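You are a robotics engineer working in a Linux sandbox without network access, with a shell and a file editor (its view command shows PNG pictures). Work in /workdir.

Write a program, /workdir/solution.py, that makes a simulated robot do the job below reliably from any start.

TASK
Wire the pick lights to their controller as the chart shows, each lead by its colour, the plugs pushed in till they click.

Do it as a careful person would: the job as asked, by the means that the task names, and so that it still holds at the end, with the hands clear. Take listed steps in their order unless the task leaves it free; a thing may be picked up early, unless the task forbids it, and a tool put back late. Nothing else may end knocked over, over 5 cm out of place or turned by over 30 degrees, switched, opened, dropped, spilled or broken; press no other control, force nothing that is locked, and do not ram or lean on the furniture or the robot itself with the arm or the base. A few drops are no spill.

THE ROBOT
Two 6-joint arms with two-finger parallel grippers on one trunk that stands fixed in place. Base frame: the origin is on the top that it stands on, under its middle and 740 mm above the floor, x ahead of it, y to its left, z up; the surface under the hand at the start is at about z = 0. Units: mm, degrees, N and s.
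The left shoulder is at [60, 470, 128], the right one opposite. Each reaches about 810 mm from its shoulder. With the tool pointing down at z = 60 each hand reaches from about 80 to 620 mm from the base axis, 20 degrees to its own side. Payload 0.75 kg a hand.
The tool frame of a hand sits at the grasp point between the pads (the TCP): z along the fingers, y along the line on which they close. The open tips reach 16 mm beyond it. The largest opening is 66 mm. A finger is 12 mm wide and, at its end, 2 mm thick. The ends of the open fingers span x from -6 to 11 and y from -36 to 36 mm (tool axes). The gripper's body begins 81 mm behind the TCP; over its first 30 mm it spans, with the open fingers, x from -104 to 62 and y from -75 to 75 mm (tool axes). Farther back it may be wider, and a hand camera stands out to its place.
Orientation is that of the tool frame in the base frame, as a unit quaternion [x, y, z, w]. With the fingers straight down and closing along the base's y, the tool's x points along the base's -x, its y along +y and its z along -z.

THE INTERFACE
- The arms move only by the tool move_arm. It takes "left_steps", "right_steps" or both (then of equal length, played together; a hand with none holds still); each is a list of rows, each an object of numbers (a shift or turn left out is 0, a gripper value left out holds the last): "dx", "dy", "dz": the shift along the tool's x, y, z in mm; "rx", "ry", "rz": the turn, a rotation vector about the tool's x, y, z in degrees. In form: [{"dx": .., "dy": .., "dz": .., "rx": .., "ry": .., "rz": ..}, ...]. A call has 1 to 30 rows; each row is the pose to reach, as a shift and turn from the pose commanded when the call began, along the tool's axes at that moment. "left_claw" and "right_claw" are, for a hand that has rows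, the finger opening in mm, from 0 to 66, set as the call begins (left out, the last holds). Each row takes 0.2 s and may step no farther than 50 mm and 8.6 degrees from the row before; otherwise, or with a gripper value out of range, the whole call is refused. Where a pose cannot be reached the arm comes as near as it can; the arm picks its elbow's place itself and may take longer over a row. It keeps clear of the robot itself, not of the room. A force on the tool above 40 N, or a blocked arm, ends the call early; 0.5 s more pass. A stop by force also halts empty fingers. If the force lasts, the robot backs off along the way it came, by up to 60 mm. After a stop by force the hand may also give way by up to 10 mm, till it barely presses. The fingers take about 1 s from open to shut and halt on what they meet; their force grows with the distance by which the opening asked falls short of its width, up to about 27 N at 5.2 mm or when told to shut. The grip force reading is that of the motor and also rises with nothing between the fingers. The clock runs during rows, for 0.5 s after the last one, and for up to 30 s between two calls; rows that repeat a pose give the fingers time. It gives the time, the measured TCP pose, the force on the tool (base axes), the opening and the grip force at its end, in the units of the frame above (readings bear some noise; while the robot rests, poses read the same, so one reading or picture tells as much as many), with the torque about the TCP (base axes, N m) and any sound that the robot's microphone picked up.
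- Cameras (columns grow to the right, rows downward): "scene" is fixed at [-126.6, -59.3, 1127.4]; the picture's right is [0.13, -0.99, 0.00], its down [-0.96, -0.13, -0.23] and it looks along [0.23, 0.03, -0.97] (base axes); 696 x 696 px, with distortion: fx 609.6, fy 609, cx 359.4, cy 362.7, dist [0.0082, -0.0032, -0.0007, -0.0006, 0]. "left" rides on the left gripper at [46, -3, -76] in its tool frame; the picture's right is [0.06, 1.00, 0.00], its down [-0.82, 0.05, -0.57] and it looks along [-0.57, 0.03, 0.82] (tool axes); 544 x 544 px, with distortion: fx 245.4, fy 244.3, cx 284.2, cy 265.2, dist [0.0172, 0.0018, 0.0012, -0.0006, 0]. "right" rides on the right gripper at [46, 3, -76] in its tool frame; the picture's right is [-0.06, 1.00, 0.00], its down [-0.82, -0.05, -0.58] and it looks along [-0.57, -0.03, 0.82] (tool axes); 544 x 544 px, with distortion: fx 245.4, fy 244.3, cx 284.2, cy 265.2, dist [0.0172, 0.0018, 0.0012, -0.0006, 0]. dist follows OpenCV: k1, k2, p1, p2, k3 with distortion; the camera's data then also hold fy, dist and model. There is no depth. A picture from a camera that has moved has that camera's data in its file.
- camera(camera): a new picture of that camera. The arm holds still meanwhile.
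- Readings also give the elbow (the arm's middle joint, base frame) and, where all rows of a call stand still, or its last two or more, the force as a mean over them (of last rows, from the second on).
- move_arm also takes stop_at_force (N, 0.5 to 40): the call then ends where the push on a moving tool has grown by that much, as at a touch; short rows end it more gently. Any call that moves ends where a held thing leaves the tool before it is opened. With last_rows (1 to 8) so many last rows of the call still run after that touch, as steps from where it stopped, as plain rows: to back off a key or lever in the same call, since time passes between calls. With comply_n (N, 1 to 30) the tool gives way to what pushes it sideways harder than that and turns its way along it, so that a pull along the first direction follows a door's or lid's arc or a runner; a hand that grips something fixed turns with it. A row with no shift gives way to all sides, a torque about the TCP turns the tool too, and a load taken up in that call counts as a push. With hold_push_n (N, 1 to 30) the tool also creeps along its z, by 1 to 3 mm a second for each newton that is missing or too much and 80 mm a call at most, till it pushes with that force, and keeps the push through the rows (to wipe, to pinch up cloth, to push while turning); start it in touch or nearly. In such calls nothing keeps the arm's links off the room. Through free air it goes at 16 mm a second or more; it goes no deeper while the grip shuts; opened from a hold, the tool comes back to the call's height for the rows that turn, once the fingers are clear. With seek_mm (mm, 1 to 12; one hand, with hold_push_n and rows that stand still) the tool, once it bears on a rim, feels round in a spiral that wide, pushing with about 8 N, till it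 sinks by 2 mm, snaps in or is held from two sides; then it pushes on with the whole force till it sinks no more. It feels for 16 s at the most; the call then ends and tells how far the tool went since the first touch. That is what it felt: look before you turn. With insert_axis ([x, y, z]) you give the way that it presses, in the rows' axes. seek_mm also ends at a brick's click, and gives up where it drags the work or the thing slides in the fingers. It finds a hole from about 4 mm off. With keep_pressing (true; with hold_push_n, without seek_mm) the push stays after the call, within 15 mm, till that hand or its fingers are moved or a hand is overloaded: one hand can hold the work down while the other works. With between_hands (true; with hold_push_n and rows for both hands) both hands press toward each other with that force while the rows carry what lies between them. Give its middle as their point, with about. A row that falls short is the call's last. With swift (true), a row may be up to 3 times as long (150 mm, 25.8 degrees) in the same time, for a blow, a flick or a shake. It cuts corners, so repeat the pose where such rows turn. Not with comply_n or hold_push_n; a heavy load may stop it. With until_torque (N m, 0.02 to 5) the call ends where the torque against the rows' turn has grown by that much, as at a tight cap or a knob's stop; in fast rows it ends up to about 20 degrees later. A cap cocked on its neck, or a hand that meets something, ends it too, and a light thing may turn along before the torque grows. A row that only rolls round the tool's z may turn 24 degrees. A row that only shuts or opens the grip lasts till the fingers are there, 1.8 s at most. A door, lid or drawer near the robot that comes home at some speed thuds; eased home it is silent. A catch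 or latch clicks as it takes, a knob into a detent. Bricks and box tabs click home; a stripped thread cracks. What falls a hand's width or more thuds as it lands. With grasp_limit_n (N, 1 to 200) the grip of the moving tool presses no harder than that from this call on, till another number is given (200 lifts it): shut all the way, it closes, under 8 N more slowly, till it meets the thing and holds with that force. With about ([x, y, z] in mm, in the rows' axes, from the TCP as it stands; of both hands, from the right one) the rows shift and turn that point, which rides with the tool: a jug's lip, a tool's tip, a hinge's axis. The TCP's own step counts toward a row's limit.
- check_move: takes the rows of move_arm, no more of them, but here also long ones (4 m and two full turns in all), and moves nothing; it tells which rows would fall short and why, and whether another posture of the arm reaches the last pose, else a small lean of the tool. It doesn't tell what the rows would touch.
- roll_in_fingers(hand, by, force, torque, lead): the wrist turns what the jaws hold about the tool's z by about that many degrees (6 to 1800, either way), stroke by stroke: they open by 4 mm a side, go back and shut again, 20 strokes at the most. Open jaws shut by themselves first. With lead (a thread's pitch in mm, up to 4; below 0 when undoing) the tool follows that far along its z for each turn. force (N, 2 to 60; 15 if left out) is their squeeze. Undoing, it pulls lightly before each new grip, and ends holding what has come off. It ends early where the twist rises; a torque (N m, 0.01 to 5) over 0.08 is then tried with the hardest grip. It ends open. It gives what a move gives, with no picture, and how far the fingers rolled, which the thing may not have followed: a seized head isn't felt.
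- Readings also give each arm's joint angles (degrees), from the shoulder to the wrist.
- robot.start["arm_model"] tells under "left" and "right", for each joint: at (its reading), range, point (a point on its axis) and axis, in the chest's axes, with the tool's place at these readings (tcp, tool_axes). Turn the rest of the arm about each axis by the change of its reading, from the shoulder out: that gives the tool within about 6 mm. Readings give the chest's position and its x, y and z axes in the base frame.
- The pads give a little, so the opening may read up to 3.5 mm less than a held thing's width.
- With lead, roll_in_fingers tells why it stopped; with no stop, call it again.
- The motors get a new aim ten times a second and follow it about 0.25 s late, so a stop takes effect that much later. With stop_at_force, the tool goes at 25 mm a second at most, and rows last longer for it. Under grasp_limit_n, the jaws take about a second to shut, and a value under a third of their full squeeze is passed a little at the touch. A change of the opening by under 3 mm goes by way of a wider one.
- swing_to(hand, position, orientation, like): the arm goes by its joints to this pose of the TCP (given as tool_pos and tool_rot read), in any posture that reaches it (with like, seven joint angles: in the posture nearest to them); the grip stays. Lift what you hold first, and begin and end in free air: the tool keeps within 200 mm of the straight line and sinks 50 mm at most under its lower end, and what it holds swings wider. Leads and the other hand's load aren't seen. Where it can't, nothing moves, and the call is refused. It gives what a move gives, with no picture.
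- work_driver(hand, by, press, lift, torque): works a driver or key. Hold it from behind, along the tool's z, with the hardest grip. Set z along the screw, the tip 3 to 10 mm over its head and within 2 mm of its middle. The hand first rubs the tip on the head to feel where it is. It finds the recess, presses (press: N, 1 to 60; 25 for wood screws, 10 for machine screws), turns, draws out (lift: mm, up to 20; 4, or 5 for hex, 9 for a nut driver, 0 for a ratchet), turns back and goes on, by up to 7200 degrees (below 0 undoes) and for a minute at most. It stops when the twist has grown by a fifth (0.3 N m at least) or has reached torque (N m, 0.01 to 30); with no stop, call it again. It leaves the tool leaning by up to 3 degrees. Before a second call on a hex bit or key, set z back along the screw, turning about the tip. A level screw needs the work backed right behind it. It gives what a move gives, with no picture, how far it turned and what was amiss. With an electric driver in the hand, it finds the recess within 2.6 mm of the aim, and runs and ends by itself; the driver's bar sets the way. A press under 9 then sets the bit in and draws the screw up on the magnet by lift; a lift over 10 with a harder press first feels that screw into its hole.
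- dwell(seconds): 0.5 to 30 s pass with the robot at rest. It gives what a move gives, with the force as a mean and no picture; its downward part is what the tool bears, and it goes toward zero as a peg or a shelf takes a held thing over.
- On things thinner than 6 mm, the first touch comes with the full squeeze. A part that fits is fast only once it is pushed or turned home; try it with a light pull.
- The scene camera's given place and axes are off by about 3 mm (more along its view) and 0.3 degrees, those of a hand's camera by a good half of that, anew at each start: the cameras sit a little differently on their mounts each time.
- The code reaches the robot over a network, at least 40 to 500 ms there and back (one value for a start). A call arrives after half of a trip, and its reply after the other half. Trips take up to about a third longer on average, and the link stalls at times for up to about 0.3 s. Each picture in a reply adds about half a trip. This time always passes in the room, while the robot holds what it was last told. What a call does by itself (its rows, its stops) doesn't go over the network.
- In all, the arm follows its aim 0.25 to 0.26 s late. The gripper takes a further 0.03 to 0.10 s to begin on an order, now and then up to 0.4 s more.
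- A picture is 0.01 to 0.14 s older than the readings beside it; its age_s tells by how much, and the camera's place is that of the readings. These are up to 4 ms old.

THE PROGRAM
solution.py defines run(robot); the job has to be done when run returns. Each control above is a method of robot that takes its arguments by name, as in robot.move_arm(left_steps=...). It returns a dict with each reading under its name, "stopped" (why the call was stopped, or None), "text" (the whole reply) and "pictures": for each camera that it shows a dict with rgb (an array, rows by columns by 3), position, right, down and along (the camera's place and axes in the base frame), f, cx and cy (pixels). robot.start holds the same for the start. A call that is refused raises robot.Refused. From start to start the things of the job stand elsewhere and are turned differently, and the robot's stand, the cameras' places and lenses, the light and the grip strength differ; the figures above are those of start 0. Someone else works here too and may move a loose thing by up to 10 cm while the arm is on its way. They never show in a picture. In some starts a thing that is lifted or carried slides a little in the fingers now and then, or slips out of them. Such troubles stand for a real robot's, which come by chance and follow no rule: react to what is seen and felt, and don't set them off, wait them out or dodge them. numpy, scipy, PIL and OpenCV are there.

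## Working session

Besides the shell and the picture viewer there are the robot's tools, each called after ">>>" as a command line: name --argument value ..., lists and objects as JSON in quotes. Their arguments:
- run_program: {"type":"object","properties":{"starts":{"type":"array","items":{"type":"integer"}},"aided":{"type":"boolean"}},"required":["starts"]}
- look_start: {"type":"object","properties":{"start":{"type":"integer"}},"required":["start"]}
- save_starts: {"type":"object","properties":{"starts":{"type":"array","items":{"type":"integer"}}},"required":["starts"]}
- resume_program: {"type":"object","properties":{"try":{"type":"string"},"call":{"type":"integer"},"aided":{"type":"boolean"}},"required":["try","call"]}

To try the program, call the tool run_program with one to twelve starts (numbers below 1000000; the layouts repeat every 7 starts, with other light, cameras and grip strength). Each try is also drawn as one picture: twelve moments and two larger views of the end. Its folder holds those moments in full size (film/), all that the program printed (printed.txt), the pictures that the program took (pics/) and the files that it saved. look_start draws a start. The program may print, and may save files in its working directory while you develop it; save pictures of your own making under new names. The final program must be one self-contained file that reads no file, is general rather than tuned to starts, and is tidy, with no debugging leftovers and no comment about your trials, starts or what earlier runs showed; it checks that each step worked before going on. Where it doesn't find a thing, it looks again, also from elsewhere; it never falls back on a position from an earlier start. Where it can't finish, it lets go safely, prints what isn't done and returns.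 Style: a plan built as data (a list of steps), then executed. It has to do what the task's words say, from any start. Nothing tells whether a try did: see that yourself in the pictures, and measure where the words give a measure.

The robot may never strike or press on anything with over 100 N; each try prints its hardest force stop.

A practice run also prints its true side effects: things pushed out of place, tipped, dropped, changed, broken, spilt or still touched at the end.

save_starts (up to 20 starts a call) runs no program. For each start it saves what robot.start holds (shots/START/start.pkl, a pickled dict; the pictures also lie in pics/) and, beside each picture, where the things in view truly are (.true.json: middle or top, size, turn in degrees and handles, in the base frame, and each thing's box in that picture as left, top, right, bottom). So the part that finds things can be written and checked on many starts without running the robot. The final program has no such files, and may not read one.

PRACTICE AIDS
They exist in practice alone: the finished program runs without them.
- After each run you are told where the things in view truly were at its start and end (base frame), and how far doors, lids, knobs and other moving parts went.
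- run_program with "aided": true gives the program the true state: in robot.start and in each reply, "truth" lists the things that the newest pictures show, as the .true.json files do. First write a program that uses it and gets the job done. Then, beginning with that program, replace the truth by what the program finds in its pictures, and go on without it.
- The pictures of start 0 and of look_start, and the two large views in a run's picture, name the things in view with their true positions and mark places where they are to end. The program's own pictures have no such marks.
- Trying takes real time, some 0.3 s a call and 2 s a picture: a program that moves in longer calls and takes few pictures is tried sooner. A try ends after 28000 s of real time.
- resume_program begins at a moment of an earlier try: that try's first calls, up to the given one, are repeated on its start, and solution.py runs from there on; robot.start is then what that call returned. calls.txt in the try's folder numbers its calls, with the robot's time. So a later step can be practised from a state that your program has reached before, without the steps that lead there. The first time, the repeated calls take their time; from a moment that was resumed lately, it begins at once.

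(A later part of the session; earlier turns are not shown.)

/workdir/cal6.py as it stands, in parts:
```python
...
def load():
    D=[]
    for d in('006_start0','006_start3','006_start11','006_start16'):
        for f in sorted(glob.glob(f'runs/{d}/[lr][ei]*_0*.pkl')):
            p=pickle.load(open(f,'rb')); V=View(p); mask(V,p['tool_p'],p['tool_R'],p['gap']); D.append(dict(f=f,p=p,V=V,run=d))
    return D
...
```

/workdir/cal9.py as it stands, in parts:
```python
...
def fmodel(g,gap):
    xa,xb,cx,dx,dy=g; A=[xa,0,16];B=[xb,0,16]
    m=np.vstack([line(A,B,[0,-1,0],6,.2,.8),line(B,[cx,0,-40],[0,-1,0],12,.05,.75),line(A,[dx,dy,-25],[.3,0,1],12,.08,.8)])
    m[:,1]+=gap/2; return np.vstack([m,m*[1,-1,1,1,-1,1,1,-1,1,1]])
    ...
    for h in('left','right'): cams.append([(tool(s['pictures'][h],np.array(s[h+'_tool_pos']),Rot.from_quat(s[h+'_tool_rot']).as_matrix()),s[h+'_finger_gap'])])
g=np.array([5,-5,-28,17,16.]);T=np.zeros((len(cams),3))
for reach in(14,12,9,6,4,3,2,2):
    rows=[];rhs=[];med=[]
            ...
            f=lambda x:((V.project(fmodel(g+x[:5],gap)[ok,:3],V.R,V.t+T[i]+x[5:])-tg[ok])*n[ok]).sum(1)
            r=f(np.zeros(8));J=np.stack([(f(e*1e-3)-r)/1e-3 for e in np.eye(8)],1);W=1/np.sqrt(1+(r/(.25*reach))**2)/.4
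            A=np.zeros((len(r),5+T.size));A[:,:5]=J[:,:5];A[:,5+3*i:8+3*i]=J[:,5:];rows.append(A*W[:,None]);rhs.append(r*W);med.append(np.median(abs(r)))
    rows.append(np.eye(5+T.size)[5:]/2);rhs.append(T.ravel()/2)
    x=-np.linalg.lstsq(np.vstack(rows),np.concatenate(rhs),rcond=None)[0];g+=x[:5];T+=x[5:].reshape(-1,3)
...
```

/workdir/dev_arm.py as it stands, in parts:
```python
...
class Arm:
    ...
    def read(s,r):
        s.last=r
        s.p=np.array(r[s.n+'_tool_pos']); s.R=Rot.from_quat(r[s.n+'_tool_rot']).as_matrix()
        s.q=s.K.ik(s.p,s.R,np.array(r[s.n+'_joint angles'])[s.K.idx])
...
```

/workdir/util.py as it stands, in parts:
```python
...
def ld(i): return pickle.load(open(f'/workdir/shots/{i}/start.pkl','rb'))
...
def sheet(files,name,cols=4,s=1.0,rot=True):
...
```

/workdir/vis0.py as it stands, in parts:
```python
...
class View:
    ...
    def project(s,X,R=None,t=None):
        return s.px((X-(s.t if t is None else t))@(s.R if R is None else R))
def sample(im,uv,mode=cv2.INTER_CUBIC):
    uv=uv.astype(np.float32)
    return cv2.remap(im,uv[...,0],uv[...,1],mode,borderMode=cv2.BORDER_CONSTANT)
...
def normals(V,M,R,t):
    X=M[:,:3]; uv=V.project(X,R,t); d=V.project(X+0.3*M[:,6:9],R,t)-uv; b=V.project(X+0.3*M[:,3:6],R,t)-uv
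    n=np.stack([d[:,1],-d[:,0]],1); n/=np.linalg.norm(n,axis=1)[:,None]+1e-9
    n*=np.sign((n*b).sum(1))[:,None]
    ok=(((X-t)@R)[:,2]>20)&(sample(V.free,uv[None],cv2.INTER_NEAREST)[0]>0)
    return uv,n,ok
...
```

View /workdir/v/s.png

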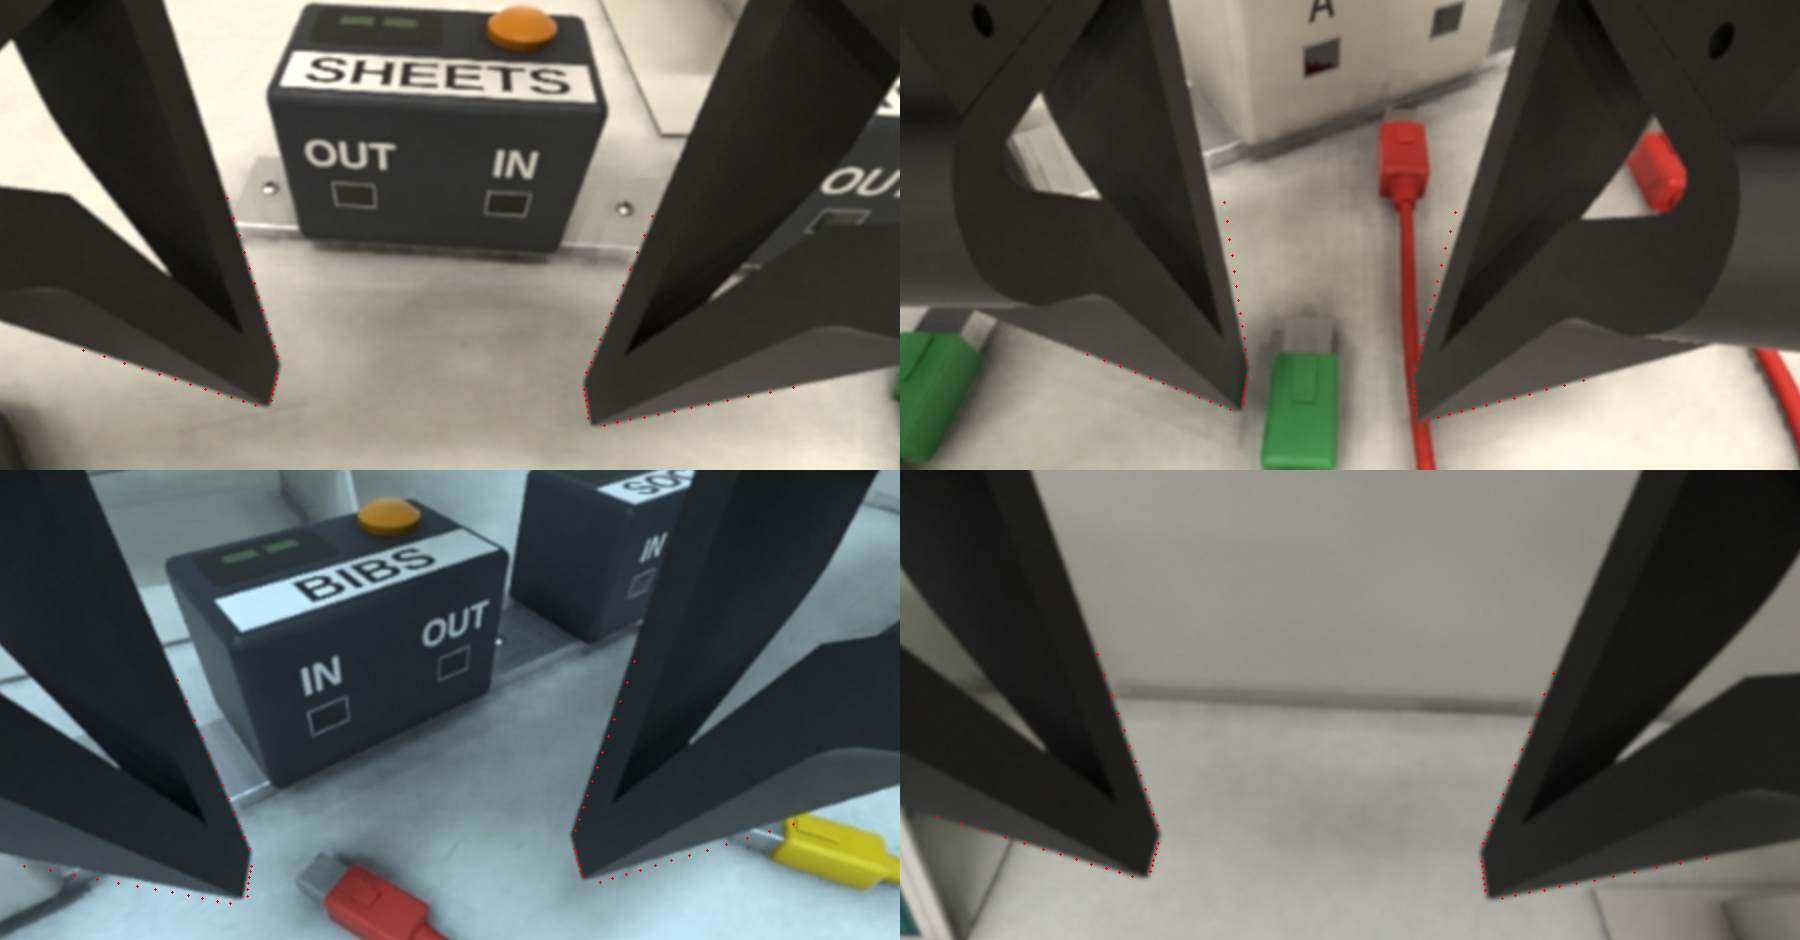

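```bash
cd /workdir; python3 - <<'E'
s=open('cal9.py').read()
s=s.replace("xa,xb,cx,dx,dy=g; A=[xa,0,16];B=[xb,0,16]","xa,xb,cx,dx,dy,cy,ty=g; A=[xa,ty,16];B=[xb,ty,16]").replace("[cx,0,-40]","[cx,cy,-40]")
s=s.replace("g=np.array([5,-5,-28,17,16.])","g=np.array([8,-2,-26,16,22.,4,0])").replace("x[:5]","x[:7]").replace("x[5:]","x[7:]").replace("np.zeros(8)","np.zeros(10)").replace("np.eye(8)","np.eye(10)").replace("5+T.size","7+T.size").replace("A[:,:5]=J[:,:5];A[:,5+3*i:8+3*i]=J[:,5:]","A[:,:7]=J[:,:7];A[:,7+3*i:10+3*i]=J[:,7:]").replace("[5:]/2","[7:]/2")
s=s.replace("for reach in(14,12,9,6,4,3,2,2):","""def co(V,M):
    g=cv2.GaussianBlur(16*np.sqrt(V.gray**(1/GAMMA)+.016),(0,0),1.5); gx=cv2.Sobel(g,-1,1,0)/8; gy=cv2.Sobel(g,-1,0,1)/8
    o=np.arange(-7,7.1,1.);S=np.stack(np.meshgrid(o,o,o),-1).reshape(-1,3);uv,n,ok=normals(V,M,V.R,V.t)
    P=V.project(M[None,:,:3]-S[:,None]);return S[np.clip(sample(gx,P,1)*n[:,0]+sample(gy,P,1)*n[:,1],-.3,1).mean(1).argmax()]
for reach in(8,6,4,3,-4,3,2,2,2):
    if reach in(8,-4): T=np.array([co(c[0][0],fmodel(g,c[0][1])) for c in cams]);reach=abs(reach)""")
s=s.replace("    rows.append(np.eye","    rows.append(np.c_[np.zeros((3,7)),np.tile(np.eye(3),len(T))]);rhs.append(T.sum(0))\n    rows.append(np.eye")
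open('cal9.py','w').write(s)
E
python3 cal9.py
```

```text
[  9.23  -1.27 -20.69  15.74  23.85   5.03  -0.15] [0.3  1.21 1.74]
[[ 2.15  1.61 -0.5  -0.69 -1.86  0.1   0.24 -1.67]
 [ 2.33 -1.73 -0.45 -0.42  0.41 -1.47 -1.52 -1.85]
 [-4.63 -2.12  0.96  1.62 -1.26  3.74 -1.35  2.64]]
[ 0.   -0.22 -0.02] [1.3  1.04 1.89]
```

View /workdir/v/s.png

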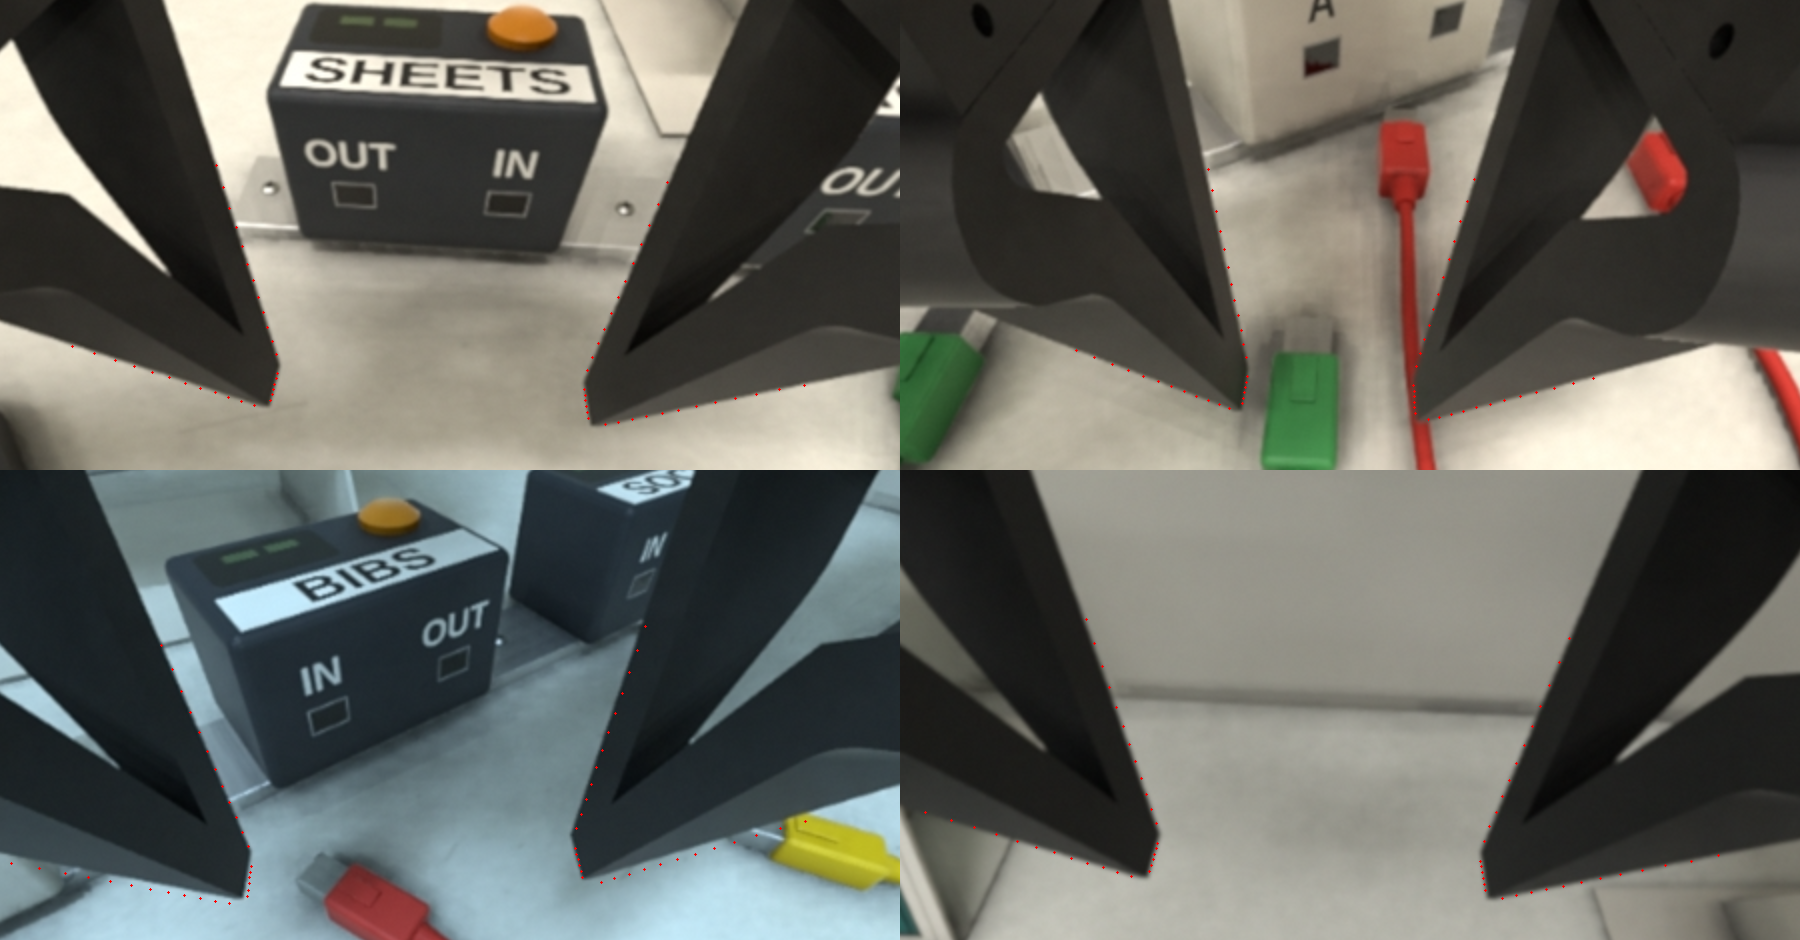

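```bash
cd /workdir && ls && cat util.py kin.py dev_arm.py exp.py
```

```text
an1.py
an2.py
cal1.py
cal2.py
cal3.py
cal4.py
cal5.py
cal6.py
cal7.py
cal8.py
cal9.py
camoff.pkl
cams.pkl
dev_arm.py
exp.py
fits.pkl
kin.py
lay.py
mont.py
pics
runs
shots
solution.py
start0
util.py
v
vis0.py
import pickle, json, numpy as np, cv2
from PIL import Image
def ld(i): return pickle.load(open(f'/workdir/shots/{i}/start.pkl','rb'))
def proj(p,X):
    X=np.asarray(X,float); d=X-np.asarray(p['position'])
    z=d@np.asarray(p['along']); x=d@np.asarray(p['right'])/z; y=d@np.asarray(p['down'])/z
    k1,k2,p1,p2,k3=p['dist']; r2=x*x+y*y; s=1+k1*r2+k2*r2*r2+k3*r2**3
    xd=x*s+2*p1*x*y+p2*(r2+2*x*x); yd=y*s+p1*(r2+2*y*y)+2*p2*x*y
    return np.stack([p['f']*xd+p['cx'],p['fy']*yd+p['cy']],-1)
def ray(p,uv):
    K=np.array([[p['f'],0,p['cx']],[0,p['fy'],p['cy']],[0,0,1]])
    n=cv2.undistortPoints(np.array(uv,float).reshape(-1,1,2),K,np.array(p['dist'],float)).reshape(-1,2)
    return n[:,:1]*np.array(p['right'])+n[:,1:]*np.array(p['down'])+np.array(p['along'])
def top(p,z,x0=-100,x1=400,y0=-450,y1=450,s=1.0):
    xs=np.arange(x1,x0,-1/s); ys=np.arange(y1,y0,-1/s)
    X=np.stack(list(np.meshgrid(xs,ys,indexing='ij'))+[np.full((len(xs),len(ys)),z)],-1)
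    uv=proj(p,X).astype(np.float32)
    return cv2.remap(p['rgb'],uv[...,0],uv[...,1],cv2.INTER_CUBIC)
def save(n,im): Image.fromarray(im).save(f'/workdir/v/{n}.png')
import glob,os
def sheet(files,name,cols=4,s=1.0,rot=True):
    ims=[]
    for f in files:
        im=np.array(Image.open(f).convert('RGB'))
        if rot and 'scene' not in f and 'film' not in f: im=im[::-1,::-1].copy()
        im=cv2.resize(im,(int(544*s),int(544*s)),interpolation=cv2.INTER_AREA if s<1 else cv2.INTER_CUBIC)
        cv2.putText(im,os.path.basename(f)[:-4],(5,20),0,0.6,(255,255,0),2); ims.append(im)
    while len(ims)%cols: ims.append(ims[0]*0)
    save(name,np.vstack([np.hstack(ims[i:i+cols]) for i in range(0,len(ims),cols)]))
import numpy as np
from scipy.spatial.transform import Rotation as Rot
class Kin:
    def __init__(s,m,chest=(0,0,128.)):
        idx=[0,1,3,4,5,6]; s.idx=idx
        s.q0=np.array(m['at'])[idx]; s.P=np.array(m['point'])[idx]+chest; s.A=np.array(m['axis'])[idx]
        s.A/=np.linalg.norm(s.A,axis=1)[:,None]
        s.p=np.array(m['tcp'])+chest; s.R=Rot.from_matrix(np.array(m['tool_axes']).T).as_matrix()
    def fk(s,q):
        R=np.eye(3); t=np.zeros(3); ax=[]; pt=[]
        for a,P,d in zip(s.A,s.P,q-s.q0):
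            ax.append(R@a); pt.append(R@P+t)
            Q=Rot.from_rotvec(a*d,degrees=True).as_matrix()
            t=t+R@(P-Q@P); R=R@Q
        p=R@s.p+t
        J=np.array([np.r_[np.radians(np.cross(a,p-P)),a] for a,P in zip(ax,pt)]).T
        return p,R@s.R,J
    def ik(s,p,R,q):
        q=np.array(q,float)
        for i in range(30):
            p1,R1,J=s.fk(q)
            e=np.r_[p-p1,Rot.from_matrix(R@R1.T).as_rotvec(degrees=True)]
            dq=np.linalg.solve(J,e); q+=dq/max(1,np.abs(dq).max()/15)
            if np.abs(dq).max()<1e-4: break
        return q
import numpy as np, pickle, time
from scipy.spatial.transform import Rotation as Rot
np.set_printoptions(precision=1,suppress=True,linewidth=200)
LOG=[]
OUT=open('log.txt','w')
def say(*a): print(*a,file=OUT,flush=True)
def down(yaw=0.0, pitch=0.0):
    return (Rot.from_euler('z', yaw, degrees=True)*Rot.from_euler('y', 180-pitch, degrees=True)).as_matrix()
def rv(R): return Rot.from_matrix(R).as_rotvec(degrees=True)
def rm(w): return Rot.from_rotvec(w,degrees=True).as_matrix()
BAND=np.array([0.2,0.6,0.47,0.2,0.25,0.22])
class Arm:
    def __init__(s, robot, name):
        s.r, s.n = robot, name
        s.K=Kin(robot.start['arm_model'][name])
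        s.read(robot.start); s.e=np.zeros(6); s.k=0; s.sure=np.zeros(6)
    def read(s,r):
        s.last=r
        s.p=np.array(r[s.n+'_tool_pos']); s.R=Rot.from_quat(r[s.n+'_tool_rot']).as_matrix()
        s.q=s.K.ik(s.p,s.R,np.array(r[s.n+'_joint angles'])[s.K.idx])
    def go(s, p, R, claw=None, step=30, hold=0, tag='', **kw):
        p=np.array(p,float); d=p-s.p; w=rv(R@s.R.T)
        n = int(max(1, np.ceil(np.linalg.norm(d)/step), np.ceil(np.linalg.norm(w)/7)))
        c0,C0,_=s.K.fk(s.q+s.e); q=s.q; e=s.e.copy(); rows=[]; qs=s.q.copy()
        for i in range(1,n+1):
            q1=s.K.ik(s.p+d*i/n,rm(w*i/n)@s.R,q)
            mv=np.abs(q1-qs)>0.04
            e=np.where(mv,np.sign(q1-qs)*BAND,e); qs=np.where(mv,q1,qs); q=q1
            c,C,_=s.K.fk(q+e)
            rows.append(dict(zip(('dx','dy','dz','rx','ry','rz'), map(float, np.r_[C0.T@(c-c0), rv(C0.T@C)]))))
        rows+=rows[-1:]*hold
        kw[s.n+'_steps']=rows
        if claw is not None: kw[s.n+'_claw'] = claw
        q0=s.q
        s.read(s.r.move_arm(**kw))
        big=np.abs(s.q-q0)>5; moved=np.abs(s.q-q0)>0.12
        track=q+e-s.q
        s.e=np.where(big|bool(s.last['stopped']),e,np.where(moved,0.5*(track+e),track))
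        s.note(tag,p,R)
    def note(s,tag,p,R):
        extra=[l for l in s.last['text'].split('\n') if not l.startswith(('left_','right_','chest','time_s','left joints','right joints'))]
        LOG.append((s.n,tag,p,R,{k:v for k,v in s.last.items() if k not in ('pictures',)}))
        say(s.n,tag,'to',p,'err',s.p-p,rv(s.R@R.T),'F',s.last[s.n+'_wrist_force'],'gap',s.last[s.n+'_finger_gap'],s.last[s.n+'_gripper_force'],s.last['stopped'],extra)
    def snap(s,cam=None):
        r = s.r.camera(camera=cam or s.n); pic=r['pictures'][cam or s.n]
        pic=dict(pic,tool_p=s.p,tool_R=s.R,q=s.q,gap=s.last[s.n+'_finger_gap'],truth=r.get('truth'),hand=s.n,e=s.e.copy())
        pickle.dump(pic, open(f'{s.n}_{s.k:03d}.pkl', 'wb')); say('  snap',s.k); s.k += 1
        return pic
def run(robot):
    rng=np.random.default_rng(int(robot.start['pictures']['scene']['f']*10))
    for name,sg,ys in (('left',1,[300,300,300,220,140,140,140,50,-30,-30,-30,-60]),('right',-1,[-360,-360,-360,-280,-200,-200,-200,-110,-30,-30,-30,20])):
        A=Arm(robot,name)
        A.go([200,sg*300,220],down())
        for y in ys+ys[::-2]:
            yaw=rng.choice([0,0,1])*rng.uniform(-45,45); x=rng.uniform(130,200); z=rng.uniform(45,75) if rng.random()<.7 else rng.uniform(75,140)
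            p=np.array([x,y-(238-x+30)*np.tan(np.radians(yaw))*0.8,z]); p[1]=np.clip(p[1]*sg,-75,350)*sg
            A.go(p,down(yaw,rng.choice([0,0,1])*rng.uniform(-8,8))); A.snap()
        A.go([200,sg*330,220],down())
        robot.start.update({k:v for k,v in A.last.items() if k not in('pictures','arm_model')})
    pickle.dump((robot.start['arm_model'],LOG),open('log.pkl','wb'))
```

```bash
cd /workdir && cat vis0.py cal6.py cal8.py
```

```text
import numpy as np, cv2
from scipy.spatial.transform import Rotation as Rot
def rv(R): return Rot.from_matrix(R).as_rotvec(degrees=True)
def rm(w): return Rot.from_rotvec(w,degrees=True).as_matrix()
import os
GAMMA=float(os.environ.get('G',2.2))
class View:
    def __init__(s,p):
        s.rgb=p['rgb']; s.t=np.array(p['position'],float)
        s.R=Rot.from_matrix(np.array([p['right'],p['down'],p['along']]).T).as_matrix()
        s.f=np.array([p['f'],p['fy']]); s.c=np.array([p['cx'],p['cy']]); s.dist=np.array(p['dist'],float)
        g=((s.rgb.astype(np.float32)/255)**GAMMA).mean(2)
        s.gray=cv2.GaussianBlur(g,(0,0),0.6)
        s.free=np.ones(g.shape,np.uint8)
    def px(s,Xc):
        x=Xc[...,0]/Xc[...,2]; y=Xc[...,1]/Xc[...,2]
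        k1,k2,p1,p2,k3=s.dist; r2=np.minimum(x*x+y*y,4); k=1+r2*(k1+r2*(k2+r2*k3))
        return np.stack([x*k+2*p1*x*y+p2*(r2+2*x*x),y*k+p1*(r2+2*y*y)+2*p2*x*y],-1)*s.f+s.c
    def project(s,X,R=None,t=None):
        return s.px((X-(s.t if t is None else t))@(s.R if R is None else R))
def sample(im,uv,mode=cv2.INTER_CUBIC):
    uv=uv.astype(np.float32)
    return cv2.remap(im,uv[...,0],uv[...,1],mode,borderMode=cv2.BORDER_CONSTANT)
def rect(c,u,v,kind,n=(10,6),trim=0.85):
    """rows: point, bright-side normal, tangent, kind(0 edge,1 ridge); kind sign: +1 bright inside, -1 dark inside, 0 ridge"""
    c,u,v=map(lambda a:np.array(a,float),(c,u,v)); out=[]
    for a,b,k in((u,v,n[0]),(v,u,n[1])):
        for sg in(-1,1):
            for t in np.linspace(-trim,trim,k):
                out.append(np.r_[c+sg*b+t*a,-sg*b/np.linalg.norm(b)*(kind or 1),a/np.linalg.norm(a),kind==0])
    return np.array(out)
def normals(V,M,R,t):
    X=M[:,:3]; uv=V.project(X,R,t); d=V.project(X+0.3*M[:,6:9],R,t)-uv; b=V.project(X+0.3*M[:,3:6],R,t)-uv
    n=np.stack([d[:,1],-d[:,0]],1); n/=np.linalg.norm(n,axis=1)[:,None]+1e-9
    n*=np.sign((n*b).sum(1))[:,None]
    ok=(((X-t)@R)[:,2]>20)&(sample(V.free,uv[None],cv2.INTER_NEAREST)[0]>0)
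    return uv,n,ok
def response(V,uv,n,ridge,off):
    P=sample(V.gray,uv[:,None]+n[:,None]*np.arange(off[0]-1.5,off[-1]+1.6,0.5)[None,:,None])
    e=P[:,4:-2]-P[:,2:-4]; r=(2*P[:,3:-3]-P[:,:-6]-P[:,6:])*0.8
    return np.where(ridge[:,None]>0,r,e)/(P.mean(1)[:,None]+0.05**GAMMA)*5/GAMMA
def measure(V,M,R,t,reach):
    uv,n,ok=normals(V,M,R,t); off=np.arange(-reach,reach+.1,0.5)
    G=response(V,uv,n,M[:,9],off)
    k=np.argmax(G*(1-0.3*(off/reach)**2),1); i=np.arange(len(k)); kk=np.clip(k,1,len(off)-2)
    a,b,c=G[i,kk-1],G[i,kk],G[i,kk+1]
    ok&=(k==kk)&(b>0.25)
    d=off[kk]+np.clip(0.25*(a-c)/np.minimum(a-2*b+c,-1e-6),-.5,.5)
    return uv+n*d[:,None],n,ok,b
def coarse(V,M,R,t,reach=40):
    g=cv2.GaussianBlur(16*np.sqrt(V.gray**(1/GAMMA)+.016),(0,0),1.5); gx=cv2.Sobel(g,-1,1,0)/8*V.free; gy=cv2.Sobel(g,-1,0,1)/8*V.free
    M=M[M[:,9]==0]; o=np.arange(-reach,reach+1,2.); S=np.stack(np.meshgrid(o,o),-1).reshape(-1,2); best=(-1,)
    cen=M[:,:3].mean(0); d=cen-t
    for roll in(-4,-2,0,2,4):
      for sc in(-.08,-.04,0,.04,.08):
        R1=rm(roll*d/np.linalg.norm(d))@R; t1=t+sc*d
        uv,n,ok=normals(V,M,R1,t1); P=uv[None]+S[:,None]
        s=np.clip(sample(gx,P,1)*n[:,0]+sample(gy,P,1)*n[:,1],-.3,.6).mean(1)
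        k=s.argmax()
        if s[k]>best[0]: best=(s[k],R1,t1,uv.mean(0),S[k])
    s,R1,t1,u,S=best
    a=np.r_[(u-V.c)/V.f,1]; b=np.r_[(u+S-V.c)/V.f,1]
    w=np.degrees(np.cross(b,a)/np.linalg.norm(a)/np.linalg.norm(b))
    return R1@rm(w),t1,s
BS=0.1
def fit(V,M,R,t,R0,t0,sig,reaches=(6,4,3,2,2)):
    bias=0.
    for reach in reaches:
        tg,n,ok,w=measure(V,M,R,t,reach); X=M[ok,:3]; tg=tg[ok]; n=n[ok]; edge=1-M[ok,9]
        if ok.sum()<10: return None
        for it in range(4):
            f=lambda x:((V.project(X,rm(x[3:6])@R,t+x[:3])-tg)*n).sum(1)+(bias+x[6])*edge
            r=f(np.zeros(7)); J=np.stack([(f(e*1e-3)-r)/1e-3 for e in np.eye(7)],1)
            W=1/(1+(r/(0.2*reach))**2)/0.4**2; Pw=1/np.r_[sig,BS]**2
            H=J.T@(J*W[:,None])+np.diag(Pw)
            x=-np.linalg.solve(H,J.T@(W*r)+Pw*np.r_[t-t0,rv(R@R0.T),bias])
            R=rm(x[3:6])@R; t=t+x[:3]; bias+=x[6]
    vis=normals(V,M,R,t)[2]
    return dict(R=R,t=t,bias=bias,cov=np.linalg.inv(H)[:6,:6],good=(np.abs(r)<0.7).sum(),vis=vis.sum(),rms=np.median(np.abs(r))*1.5,ok=ok,tg=tg,n=n,r=r)
FINGER=np.array([[5,0,17],[-6,0,17],[-32,0,-47],[-33,2,-62],[-33,80,-62],[18,80,-31],[18,18,-31]],float)
def mask(V,p,R,gap,grow=9):
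    m=np.zeros(V.gray.shape,np.uint8)
    for sg in(-1,1):
        X=p+((FINGER+[0,gap/2,0])*[1,sg,1])@R.T
        cv2.fillPoly(m,[V.project(X).round().astype(np.int32)],1)
    m[-40:]=1; m[:2]=1; m[:,:2]=1; m[:,-2:]=1
    V.free=1-cv2.dilate(m,np.ones((grow,grow),np.uint8))
from util import *
from vis0 import *
from scipy.optimize import least_squares
from scipy.sparse import lil_matrix
np.set_printoptions(precision=2,suppress=True,linewidth=170)
names='H lx0 lx1 ly py pz pw ph | Hc dx0 dx1 dy0 dy1 cpy cpz cpw cph cx'.replace('| ','').split()
g0=np.array([72,3.75,23.75,45,26,36,6.82,4.93, 85.1,29.2,52.8,0,46.1,26,36,6.5,4.5,0.])
YS=[300,140,-30,-200,-360]; X0=234
def model(g):
    H,lx0,lx1,ly,py,pz,pw,ph,Hc,dx0,dx1,dy0,dy1,cpy,cpz,cpw,cph,cx=g; out=[]
    for k,y in enumerate(YS):
        if k!=2: m=[rect([(lx0+lx1)/2,0,H],[0,ly,0],[(lx1-lx0)/2,0,0],1,(20,8))]+[rect([0,s*py,pz],[0,pw,0],[0,0,ph],0,(6,4),.7) for s in(-1,1)]
        else: m=[rect([cx+(dx0+dx1)/2,(dy0+dy1)/2,Hc],[0,(dy1-dy0)/2,0],[(dx1-dx0)/2,0,0],-1,(14,8),.7)]+[rect([cx,s*cpy,cpz],[0,cpw,0],[0,0,cph],-1,(6,4),.7) for s in(-1,1)]
        m=np.vstack(m); m[:,:3]+=[X0,y,0]; out.append(m)
    return np.vstack(out)
def load():
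    D=[]
    for d in('006_start0','006_start3','006_start11','006_start16'):
        for f in sorted(glob.glob(f'runs/{d}/[lr][ei]*_0*.pkl')):
            p=pickle.load(open(f,'rb')); V=View(p); mask(V,p['tool_p'],p['tool_R'],p['gap']); D.append(dict(f=f,p=p,V=V,run=d))
    return D
if __name__=='__main__':
    D=load(); g=g0.copy(); M=model(g)
    for d in D:
        V=d['V']; uv,n,ok=normals(V,M,V.R,V.t); near=(np.linalg.norm(uv-V.c,axis=1)<190)&(((M[:,:3]-V.t)@V.R)[:,2]>30)
        d['fit']=None
        if (near&(M[:,9]==0)).sum()<30: continue
        R,t,s=coarse(V,M[near],V.R,V.t); d['fit']=fit(V,M,R,t,V.R,V.t,[15]*3+[5]*3)
    for rnd in range(4):
        U=[d for d in D if d['fit'] and d['fit']['good']>0.55*d['fit']['vis'] and d['fit']['good']>50]
        print(len(U),'of',len(D),'rms',np.median([d['fit']['rms'] for d in U]),'bias',np.array([np.median([d['fit']['bias'] for d in U if d['run']==r and d['p']['hand']==h]) for r in('006_start0','006_start3','006_start11','006_start16') for h in('left','right')]))
        # Schur complement on the geometry
        Hs=np.diag(np.full(len(g),1/5.**2)); bs=np.zeros(len(g)); Hs[5,5]+=1e6;Hs[3,3]+=1e6; Hs[14,14]+=0; dM=[(model(g+e*1e-3)-M)[:,:3] for e in np.eye(len(g))]
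        for d in U:
            F=d['fit'];V=d['V'];ok=F['ok'];X=M[ok,:3]
            f=lambda x,dX=0:((V.project(X+dX,rm(x[3:6])@F['R'],F['t']+x[:3])-F['tg'])*F['n']).sum(1)+(F['bias']+x[6])*(1-M[ok,9])
            r=f(np.zeros(7));Jp=np.stack([(f(e*1e-3)-r)/1e-3 for e in np.eye(7)],1);Jg=np.stack([(f(np.zeros(7),m[ok])-r)/1e-3 for m in dM],1)
            W=1/(1+(r/.4)**2)/.4**2; A=np.linalg.inv(Jp.T@(Jp*W[:,None])+np.diag([1e-3]*6+[1])); B=Jg.T@(Jp*W[:,None])
            Hs+=Jg.T@(Jg*W[:,None])-B@A@B.T; bs+=Jg.T@(W*r)-B@A@Jp.T@(W*r)
        g-=np.linalg.solve(Hs,bs); M=model(g)
        print(' '.join(f'{n}={v:.2f}({s:.2f})' for n,v,s in zip(names,g,np.sqrt(np.diag(np.linalg.inv(Hs))))))
        for d in D:
            if d['fit']: d['fit']=fit(d['V'],M,d['fit']['R'],d['fit']['t'],d['V'].R,d['V'].t,[15]*3+[5]*3,(4,3,2,2))
    pickle.dump((g,[d['fit'] for d in D]),open('fits.pkl','wb'))
    ims=[]
    for d in D[1:144:12]:
        im=cv2.resize(d['p']['rgb'],None,fx=2,fy=2); im[cv2.resize(d['V'].free,None,fx=2,fy=2)==0]//=2
        if d['fit']:
            uv,n,ok=normals(d['V'],M,d['fit']['R'],d['fit']['t'])
            for u in uv[ok]: cv2.circle(im,tuple((u*2+.5).round().astype(int)),1,(255,0,0),-1)
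        ims.append(im[::-1,::-1][100:600,300:790])
    save('s',np.vstack([np.hstack(ims[i:i+4]) for i in(0,4,8)]))
from cal6 import *
from kin import Kin
D=load(); g,F=pickle.load(open('fits.pkl','rb'))
def joints(K,q):
    R=np.eye(3); t=np.zeros(3); pt=[];ax=[]
    for a,P,d in zip(K.A,K.P,q-K.q0):
        pt.append(R@P+t);ax.append(R@a);Q=rm(a*d); t=t+R@(P-Q@P); R=R@Q
    return np.array(pt),np.array(ax),R@K.p+t
def grav(K,q):
    pt,ax,p=joints(K,q)
    ms=[(1,(pt[1]+pt[2])/2,0.8),(2,(pt[2]+pt[4])/2,0.8),(4,(pt[4]+pt[5])/2*0.5+0.5*pt[5],0.9)]
    return np.array([sum(ax[j]@np.cross(c-pt[j],[0,0,-9.81*m])/1000 for l,c,m in ms if l>=j) for j in range(6)])
S={}
for d,f in zip(D,F):
    if not f or f['good']<0.7*f['vis'] or f['good']<70: continue
    key=(d['run'],d['p']['hand'])
    if key not in S: S[key]=(Kin(pickle.load(open(f'runs/{key[0]}/log.pkl','rb'))[0][key[1]]),[])
    S[key][1].append((d,f,grav(S[key][0],d['p']['q'])))
def res(x,key,w,raw=False):
    K,U=S[key];out=[]
    for d,f,gr in U:
        p=d['p'];V=d['V'];dq=x[:6]+np.r_[0,x[6]*gr[1],x[7]*gr[2],0,0,0]+np.sign(p['e'])*x[14:20]
        p0,R0,_=K.fk(p['q']);p1,R1,_=K.fk(p['q']+dq)
        t=p1+R1@(R0.T@(V.t-p0)+x[8:11]); R=R1@rm(x[11:14])@R0.T@V.R
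        e=np.r_[f['t']+w-t,rv(f['R']@R.T)]
        if raw: out.append(np.r_[e[:3]+np.cross(np.radians(e[3:]),p['tool_p']-V.t),e[3:]])
        else: out.append(np.linalg.solve(np.linalg.cholesky(f['cov']*.25+np.diag([.1]*3+[.06]*3)**2),e))
    return np.array(out) if raw else np.r_[np.concatenate(out),x/np.r_[[3]*6,.5,.5,[2]*3,[.2]*3,[.2]*6]]
keys=list(S);n=20
def f(x): return np.concatenate([res(x[3+n*i:3+n*i+n],k,x[:3]) for i,k in enumerate(keys)])
sp=lil_matrix((len(f(np.zeros(3+n*8))),3+n*8));r0=0
for i,k in enumerate(keys):
    m=len(S[k][1])*6+n;sp[r0:r0+m,:3]=1;sp[r0:r0+m,3+n*i:3+n*i+n]=1;r0+=m
from scipy.optimize._numdiff import approx_derivative
class r: pass
r.x=np.zeros(3+n*8)
for it in range(5):
    r.fun=f(r.x); r.jac=approx_derivative(f,r.x,method='2-point',abs_step=1e-4,sparsity=sp).toarray()
    w=1/np.sqrt(1+(r.fun/2)**2) if it>1 else np.ones(len(r.fun))
    r.x=r.x-np.linalg.lstsq(r.jac*w[:,None],r.fun*w,rcond=None)[0]
print('rail offset',r.x[:3],np.sqrt(np.diag(np.linalg.inv(r.jac.T@r.jac)))[:3],'chi',np.sqrt((r.fun**2).mean()))
for i,k in enumerate(keys):
    x=r.x[3+n*i:3+n*i+n];print(k,'dq',x[:6],'sag',x[6:8],'cam',x[8:14],'play',x[14:],'\n    resid',res(x,k,r.x[:3],True).std(0))
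```

View /workdir/start0/pics/000_scene.png

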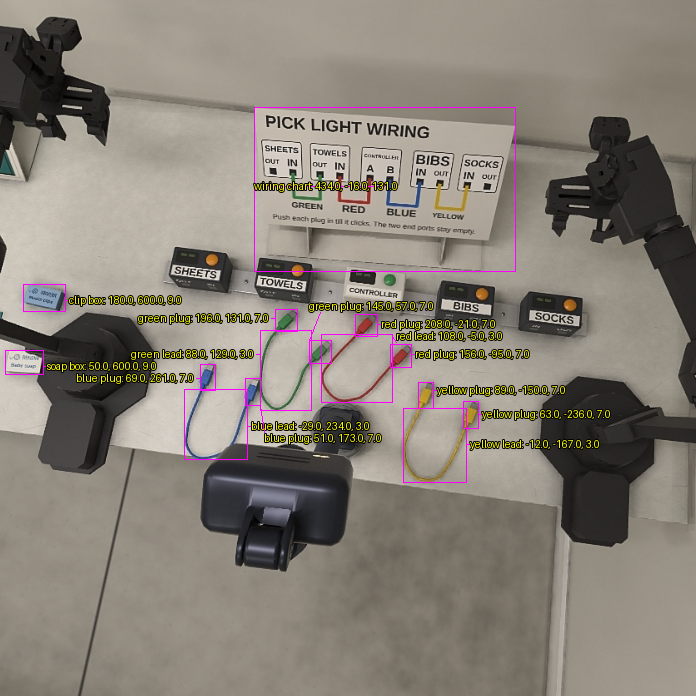

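```bash
cd /workdir && ls runs runs/005_start0 runs/005_start0/pics; cat runs/005_start0/log.txt | cut -c1-250; python3 -c "
from util import *
s=ld(0)
for t in json.load(open(glob.glob('shots/0/pics/*scene*.true.json')[0])): print(t)
" | cut -c1-330
```

```text
runs:
002_start1
003_start0
004_start0
004_start1
004_start2
005_start0
006_start0
006_start11
006_start16
006_start3

runs/005_start0:
calls.txt
film
film.png
left_000.pkl
left_001.pkl
left_002.pkl
left_003.pkl
left_004.pkl
left_005.pkl
left_006.pkl
left_007.pkl
left_008.pkl
left_009.pkl
left_010.pkl
left_011.pkl
left_012.pkl
left_013.pkl
left_014.pkl
left_015.pkl
left_016.pkl
left_017.pkl
left_018.pkl
log.pkl
log.txt
pics
printed.txt
solution.py

runs/005_start0/pics:
000_left.json
000_left.png
000_right.json
000_right.png
000_scene.json
000_scene.png
004_left.json
004_left.png
006_left.json
006_left.png
008_left.json
008_left.png
011_left.json
011_left.png
013_left.json
013_left.png
015_left.json
015_left.png
018_left.json
018_left.png
019_scene.json
019_scene.png
021_left.json
021_left.png
022_scene.json
022_scene.png
024_left.json
024_left.png
026_left.json
026_left.png
028_left.json
028_left.png
031_left.json
031_left.png
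032_scene.json
032_scene.png
034_left.json
034_left.png
036_left.json
036_left.png
037_scene.json
037_scene.png
039_left.json
039_left.png
[{'name': 'red lead', 'centre': [108.0, -5.0, 3.0], 'corners': [[189.0, -8.0, 7.0], [94.0, 46.0, 2.0], [59.0, -3.0, 2.0], [137.0, -81.0, 7.0]], 'top_z': 7.0}, {'name': 'red plug', 'centre': [208.0, -21.0, 7.0], 'size': [16.0, 13.0, 51.0], 'yaw': -125
left  to [200. 300. 200.] err [-0.5  0.7 -0.8] [ 0.2 -0.2  0. ] F [1.6, -2.6, 2.6] gap 65.9 0.0 None []
left  to [145.  57.  90.] err [ 3.1  2.8 -5.6] [ 0.9 -0.5  0.1] F [-1.3, 4.9, 0.7] gap 36.0 0.1 None []
  snap 0
left  to [145.  57.  50.] err [ 3.   1.6 -0.9] [ 0.6 -0.5 -0.2] F [-0.7, -0.2, 2.5] gap 36.0 0.0 None []
  snap 1
left  to [145.  57.  35.] err [ 2.6  0.1 -0.1] [ 0.2 -0.5 -0.3] F [0.5, 0.3, 2.2] gap 36.0 0.0 None []
  snap 2
left touch to [145.  57.   5.] err [ 2.8 -1.2 14.4] [-0.1 -0.7 -0.9] F [-0.3, -1.7, 3.3] gap 35.6 0.2 stopped in row 9 (left hand): the force on the tool changed by as much as was asked; the commanded pose now lies on the row's line, as far along as 
  snap 3
left  to [147.8  55.8  20.9] err [2.1 1.1 2. ] [ 0.6 -0.1  0.6] F [-1.6, 3.2, -1.2] gap 36.0 0.0 None []
  snap 4
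left grip to [149.9  56.9  22.9] err [ 0.1 -0.4  0.4] [-0.1  0.   0.3] F [-0.2, 1.8, 0.0] gap 14.6 26.7 None []
  snap 5
left  to [145.  57.  60.] err [ 1.  -0.3  3.3] [0.1 0.1 0.2] F [0.3, -1.3, -4.0] gap 14.6 27.1 None []
  snap 6
  snap 7
left  to [150. 165.  60.] err [-1.4 -2.4  1.4] [-1.   0.   0.2] F [1.1, -5.4, -0.5] gap 14.6 27.1 None []
  snap 8
  snap 9
left  to [170. 165.  42.] err [ 0.8 -0.5  1.2] [0. 0. 0.] F [-1.6, 3.1, 0.3] gap 14.6 27.3 None []
  snap 10
left  to [190. 165.  42.] err [ 0.3 -0.1  0.5] [ 0.2  0.  -0.2] F [-1.8, 4.5, 0.1] gap 14.6 27.3 None []
  snap 11
left  to [205. 165.  42.] err [-1.2 -0.6 -0.1] [-0.   0.1  0.2] F [-2.7, 4.5, -0.5] gap 14.6 26.5 None []
  snap 12
left  to [190. 284.  42.] err [-0.4  0.7  1.3] [-0.7 -0.1 -0.1] F [1.8, -3.9, -1.2] gap 14.6 27.0 None []
  snap 13
  snap 14
left  to [205. 284.  42.] err [-0.2  0.  -1.2] [0.2 0.5 0.1] F [-3.1, 2.3, -1.4] gap 14.6 26.8 None []
  snap 15
left  to [190.  -5.  60.] err [ 1.9  1.1 -3.8] [0.6 0.1 0.1] F [-1.3, 6.5, 0.0] gap 14.6 27.2 None []
  snap 16
  snap 17
left  to [205.  -5.  42.] err [1.1 0.8 0.2] [0.2 0.  0.1] F [0.7, 0.2, 2.2] gap 14.6 27.3 None []
  snap 18
time_s
things
```

```bash
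cd /workdir && python3 -c "
from util import *
P='runs/005_start0/pics/'
sheet([P+f for f in ['004_left.png','006_left.png','008_left.png','011_left.png','015_left.png','018_left.png','024_left.png','026_left.png','028_left.png']],'s',3,1.0)
"
```

```text
(no output)
```

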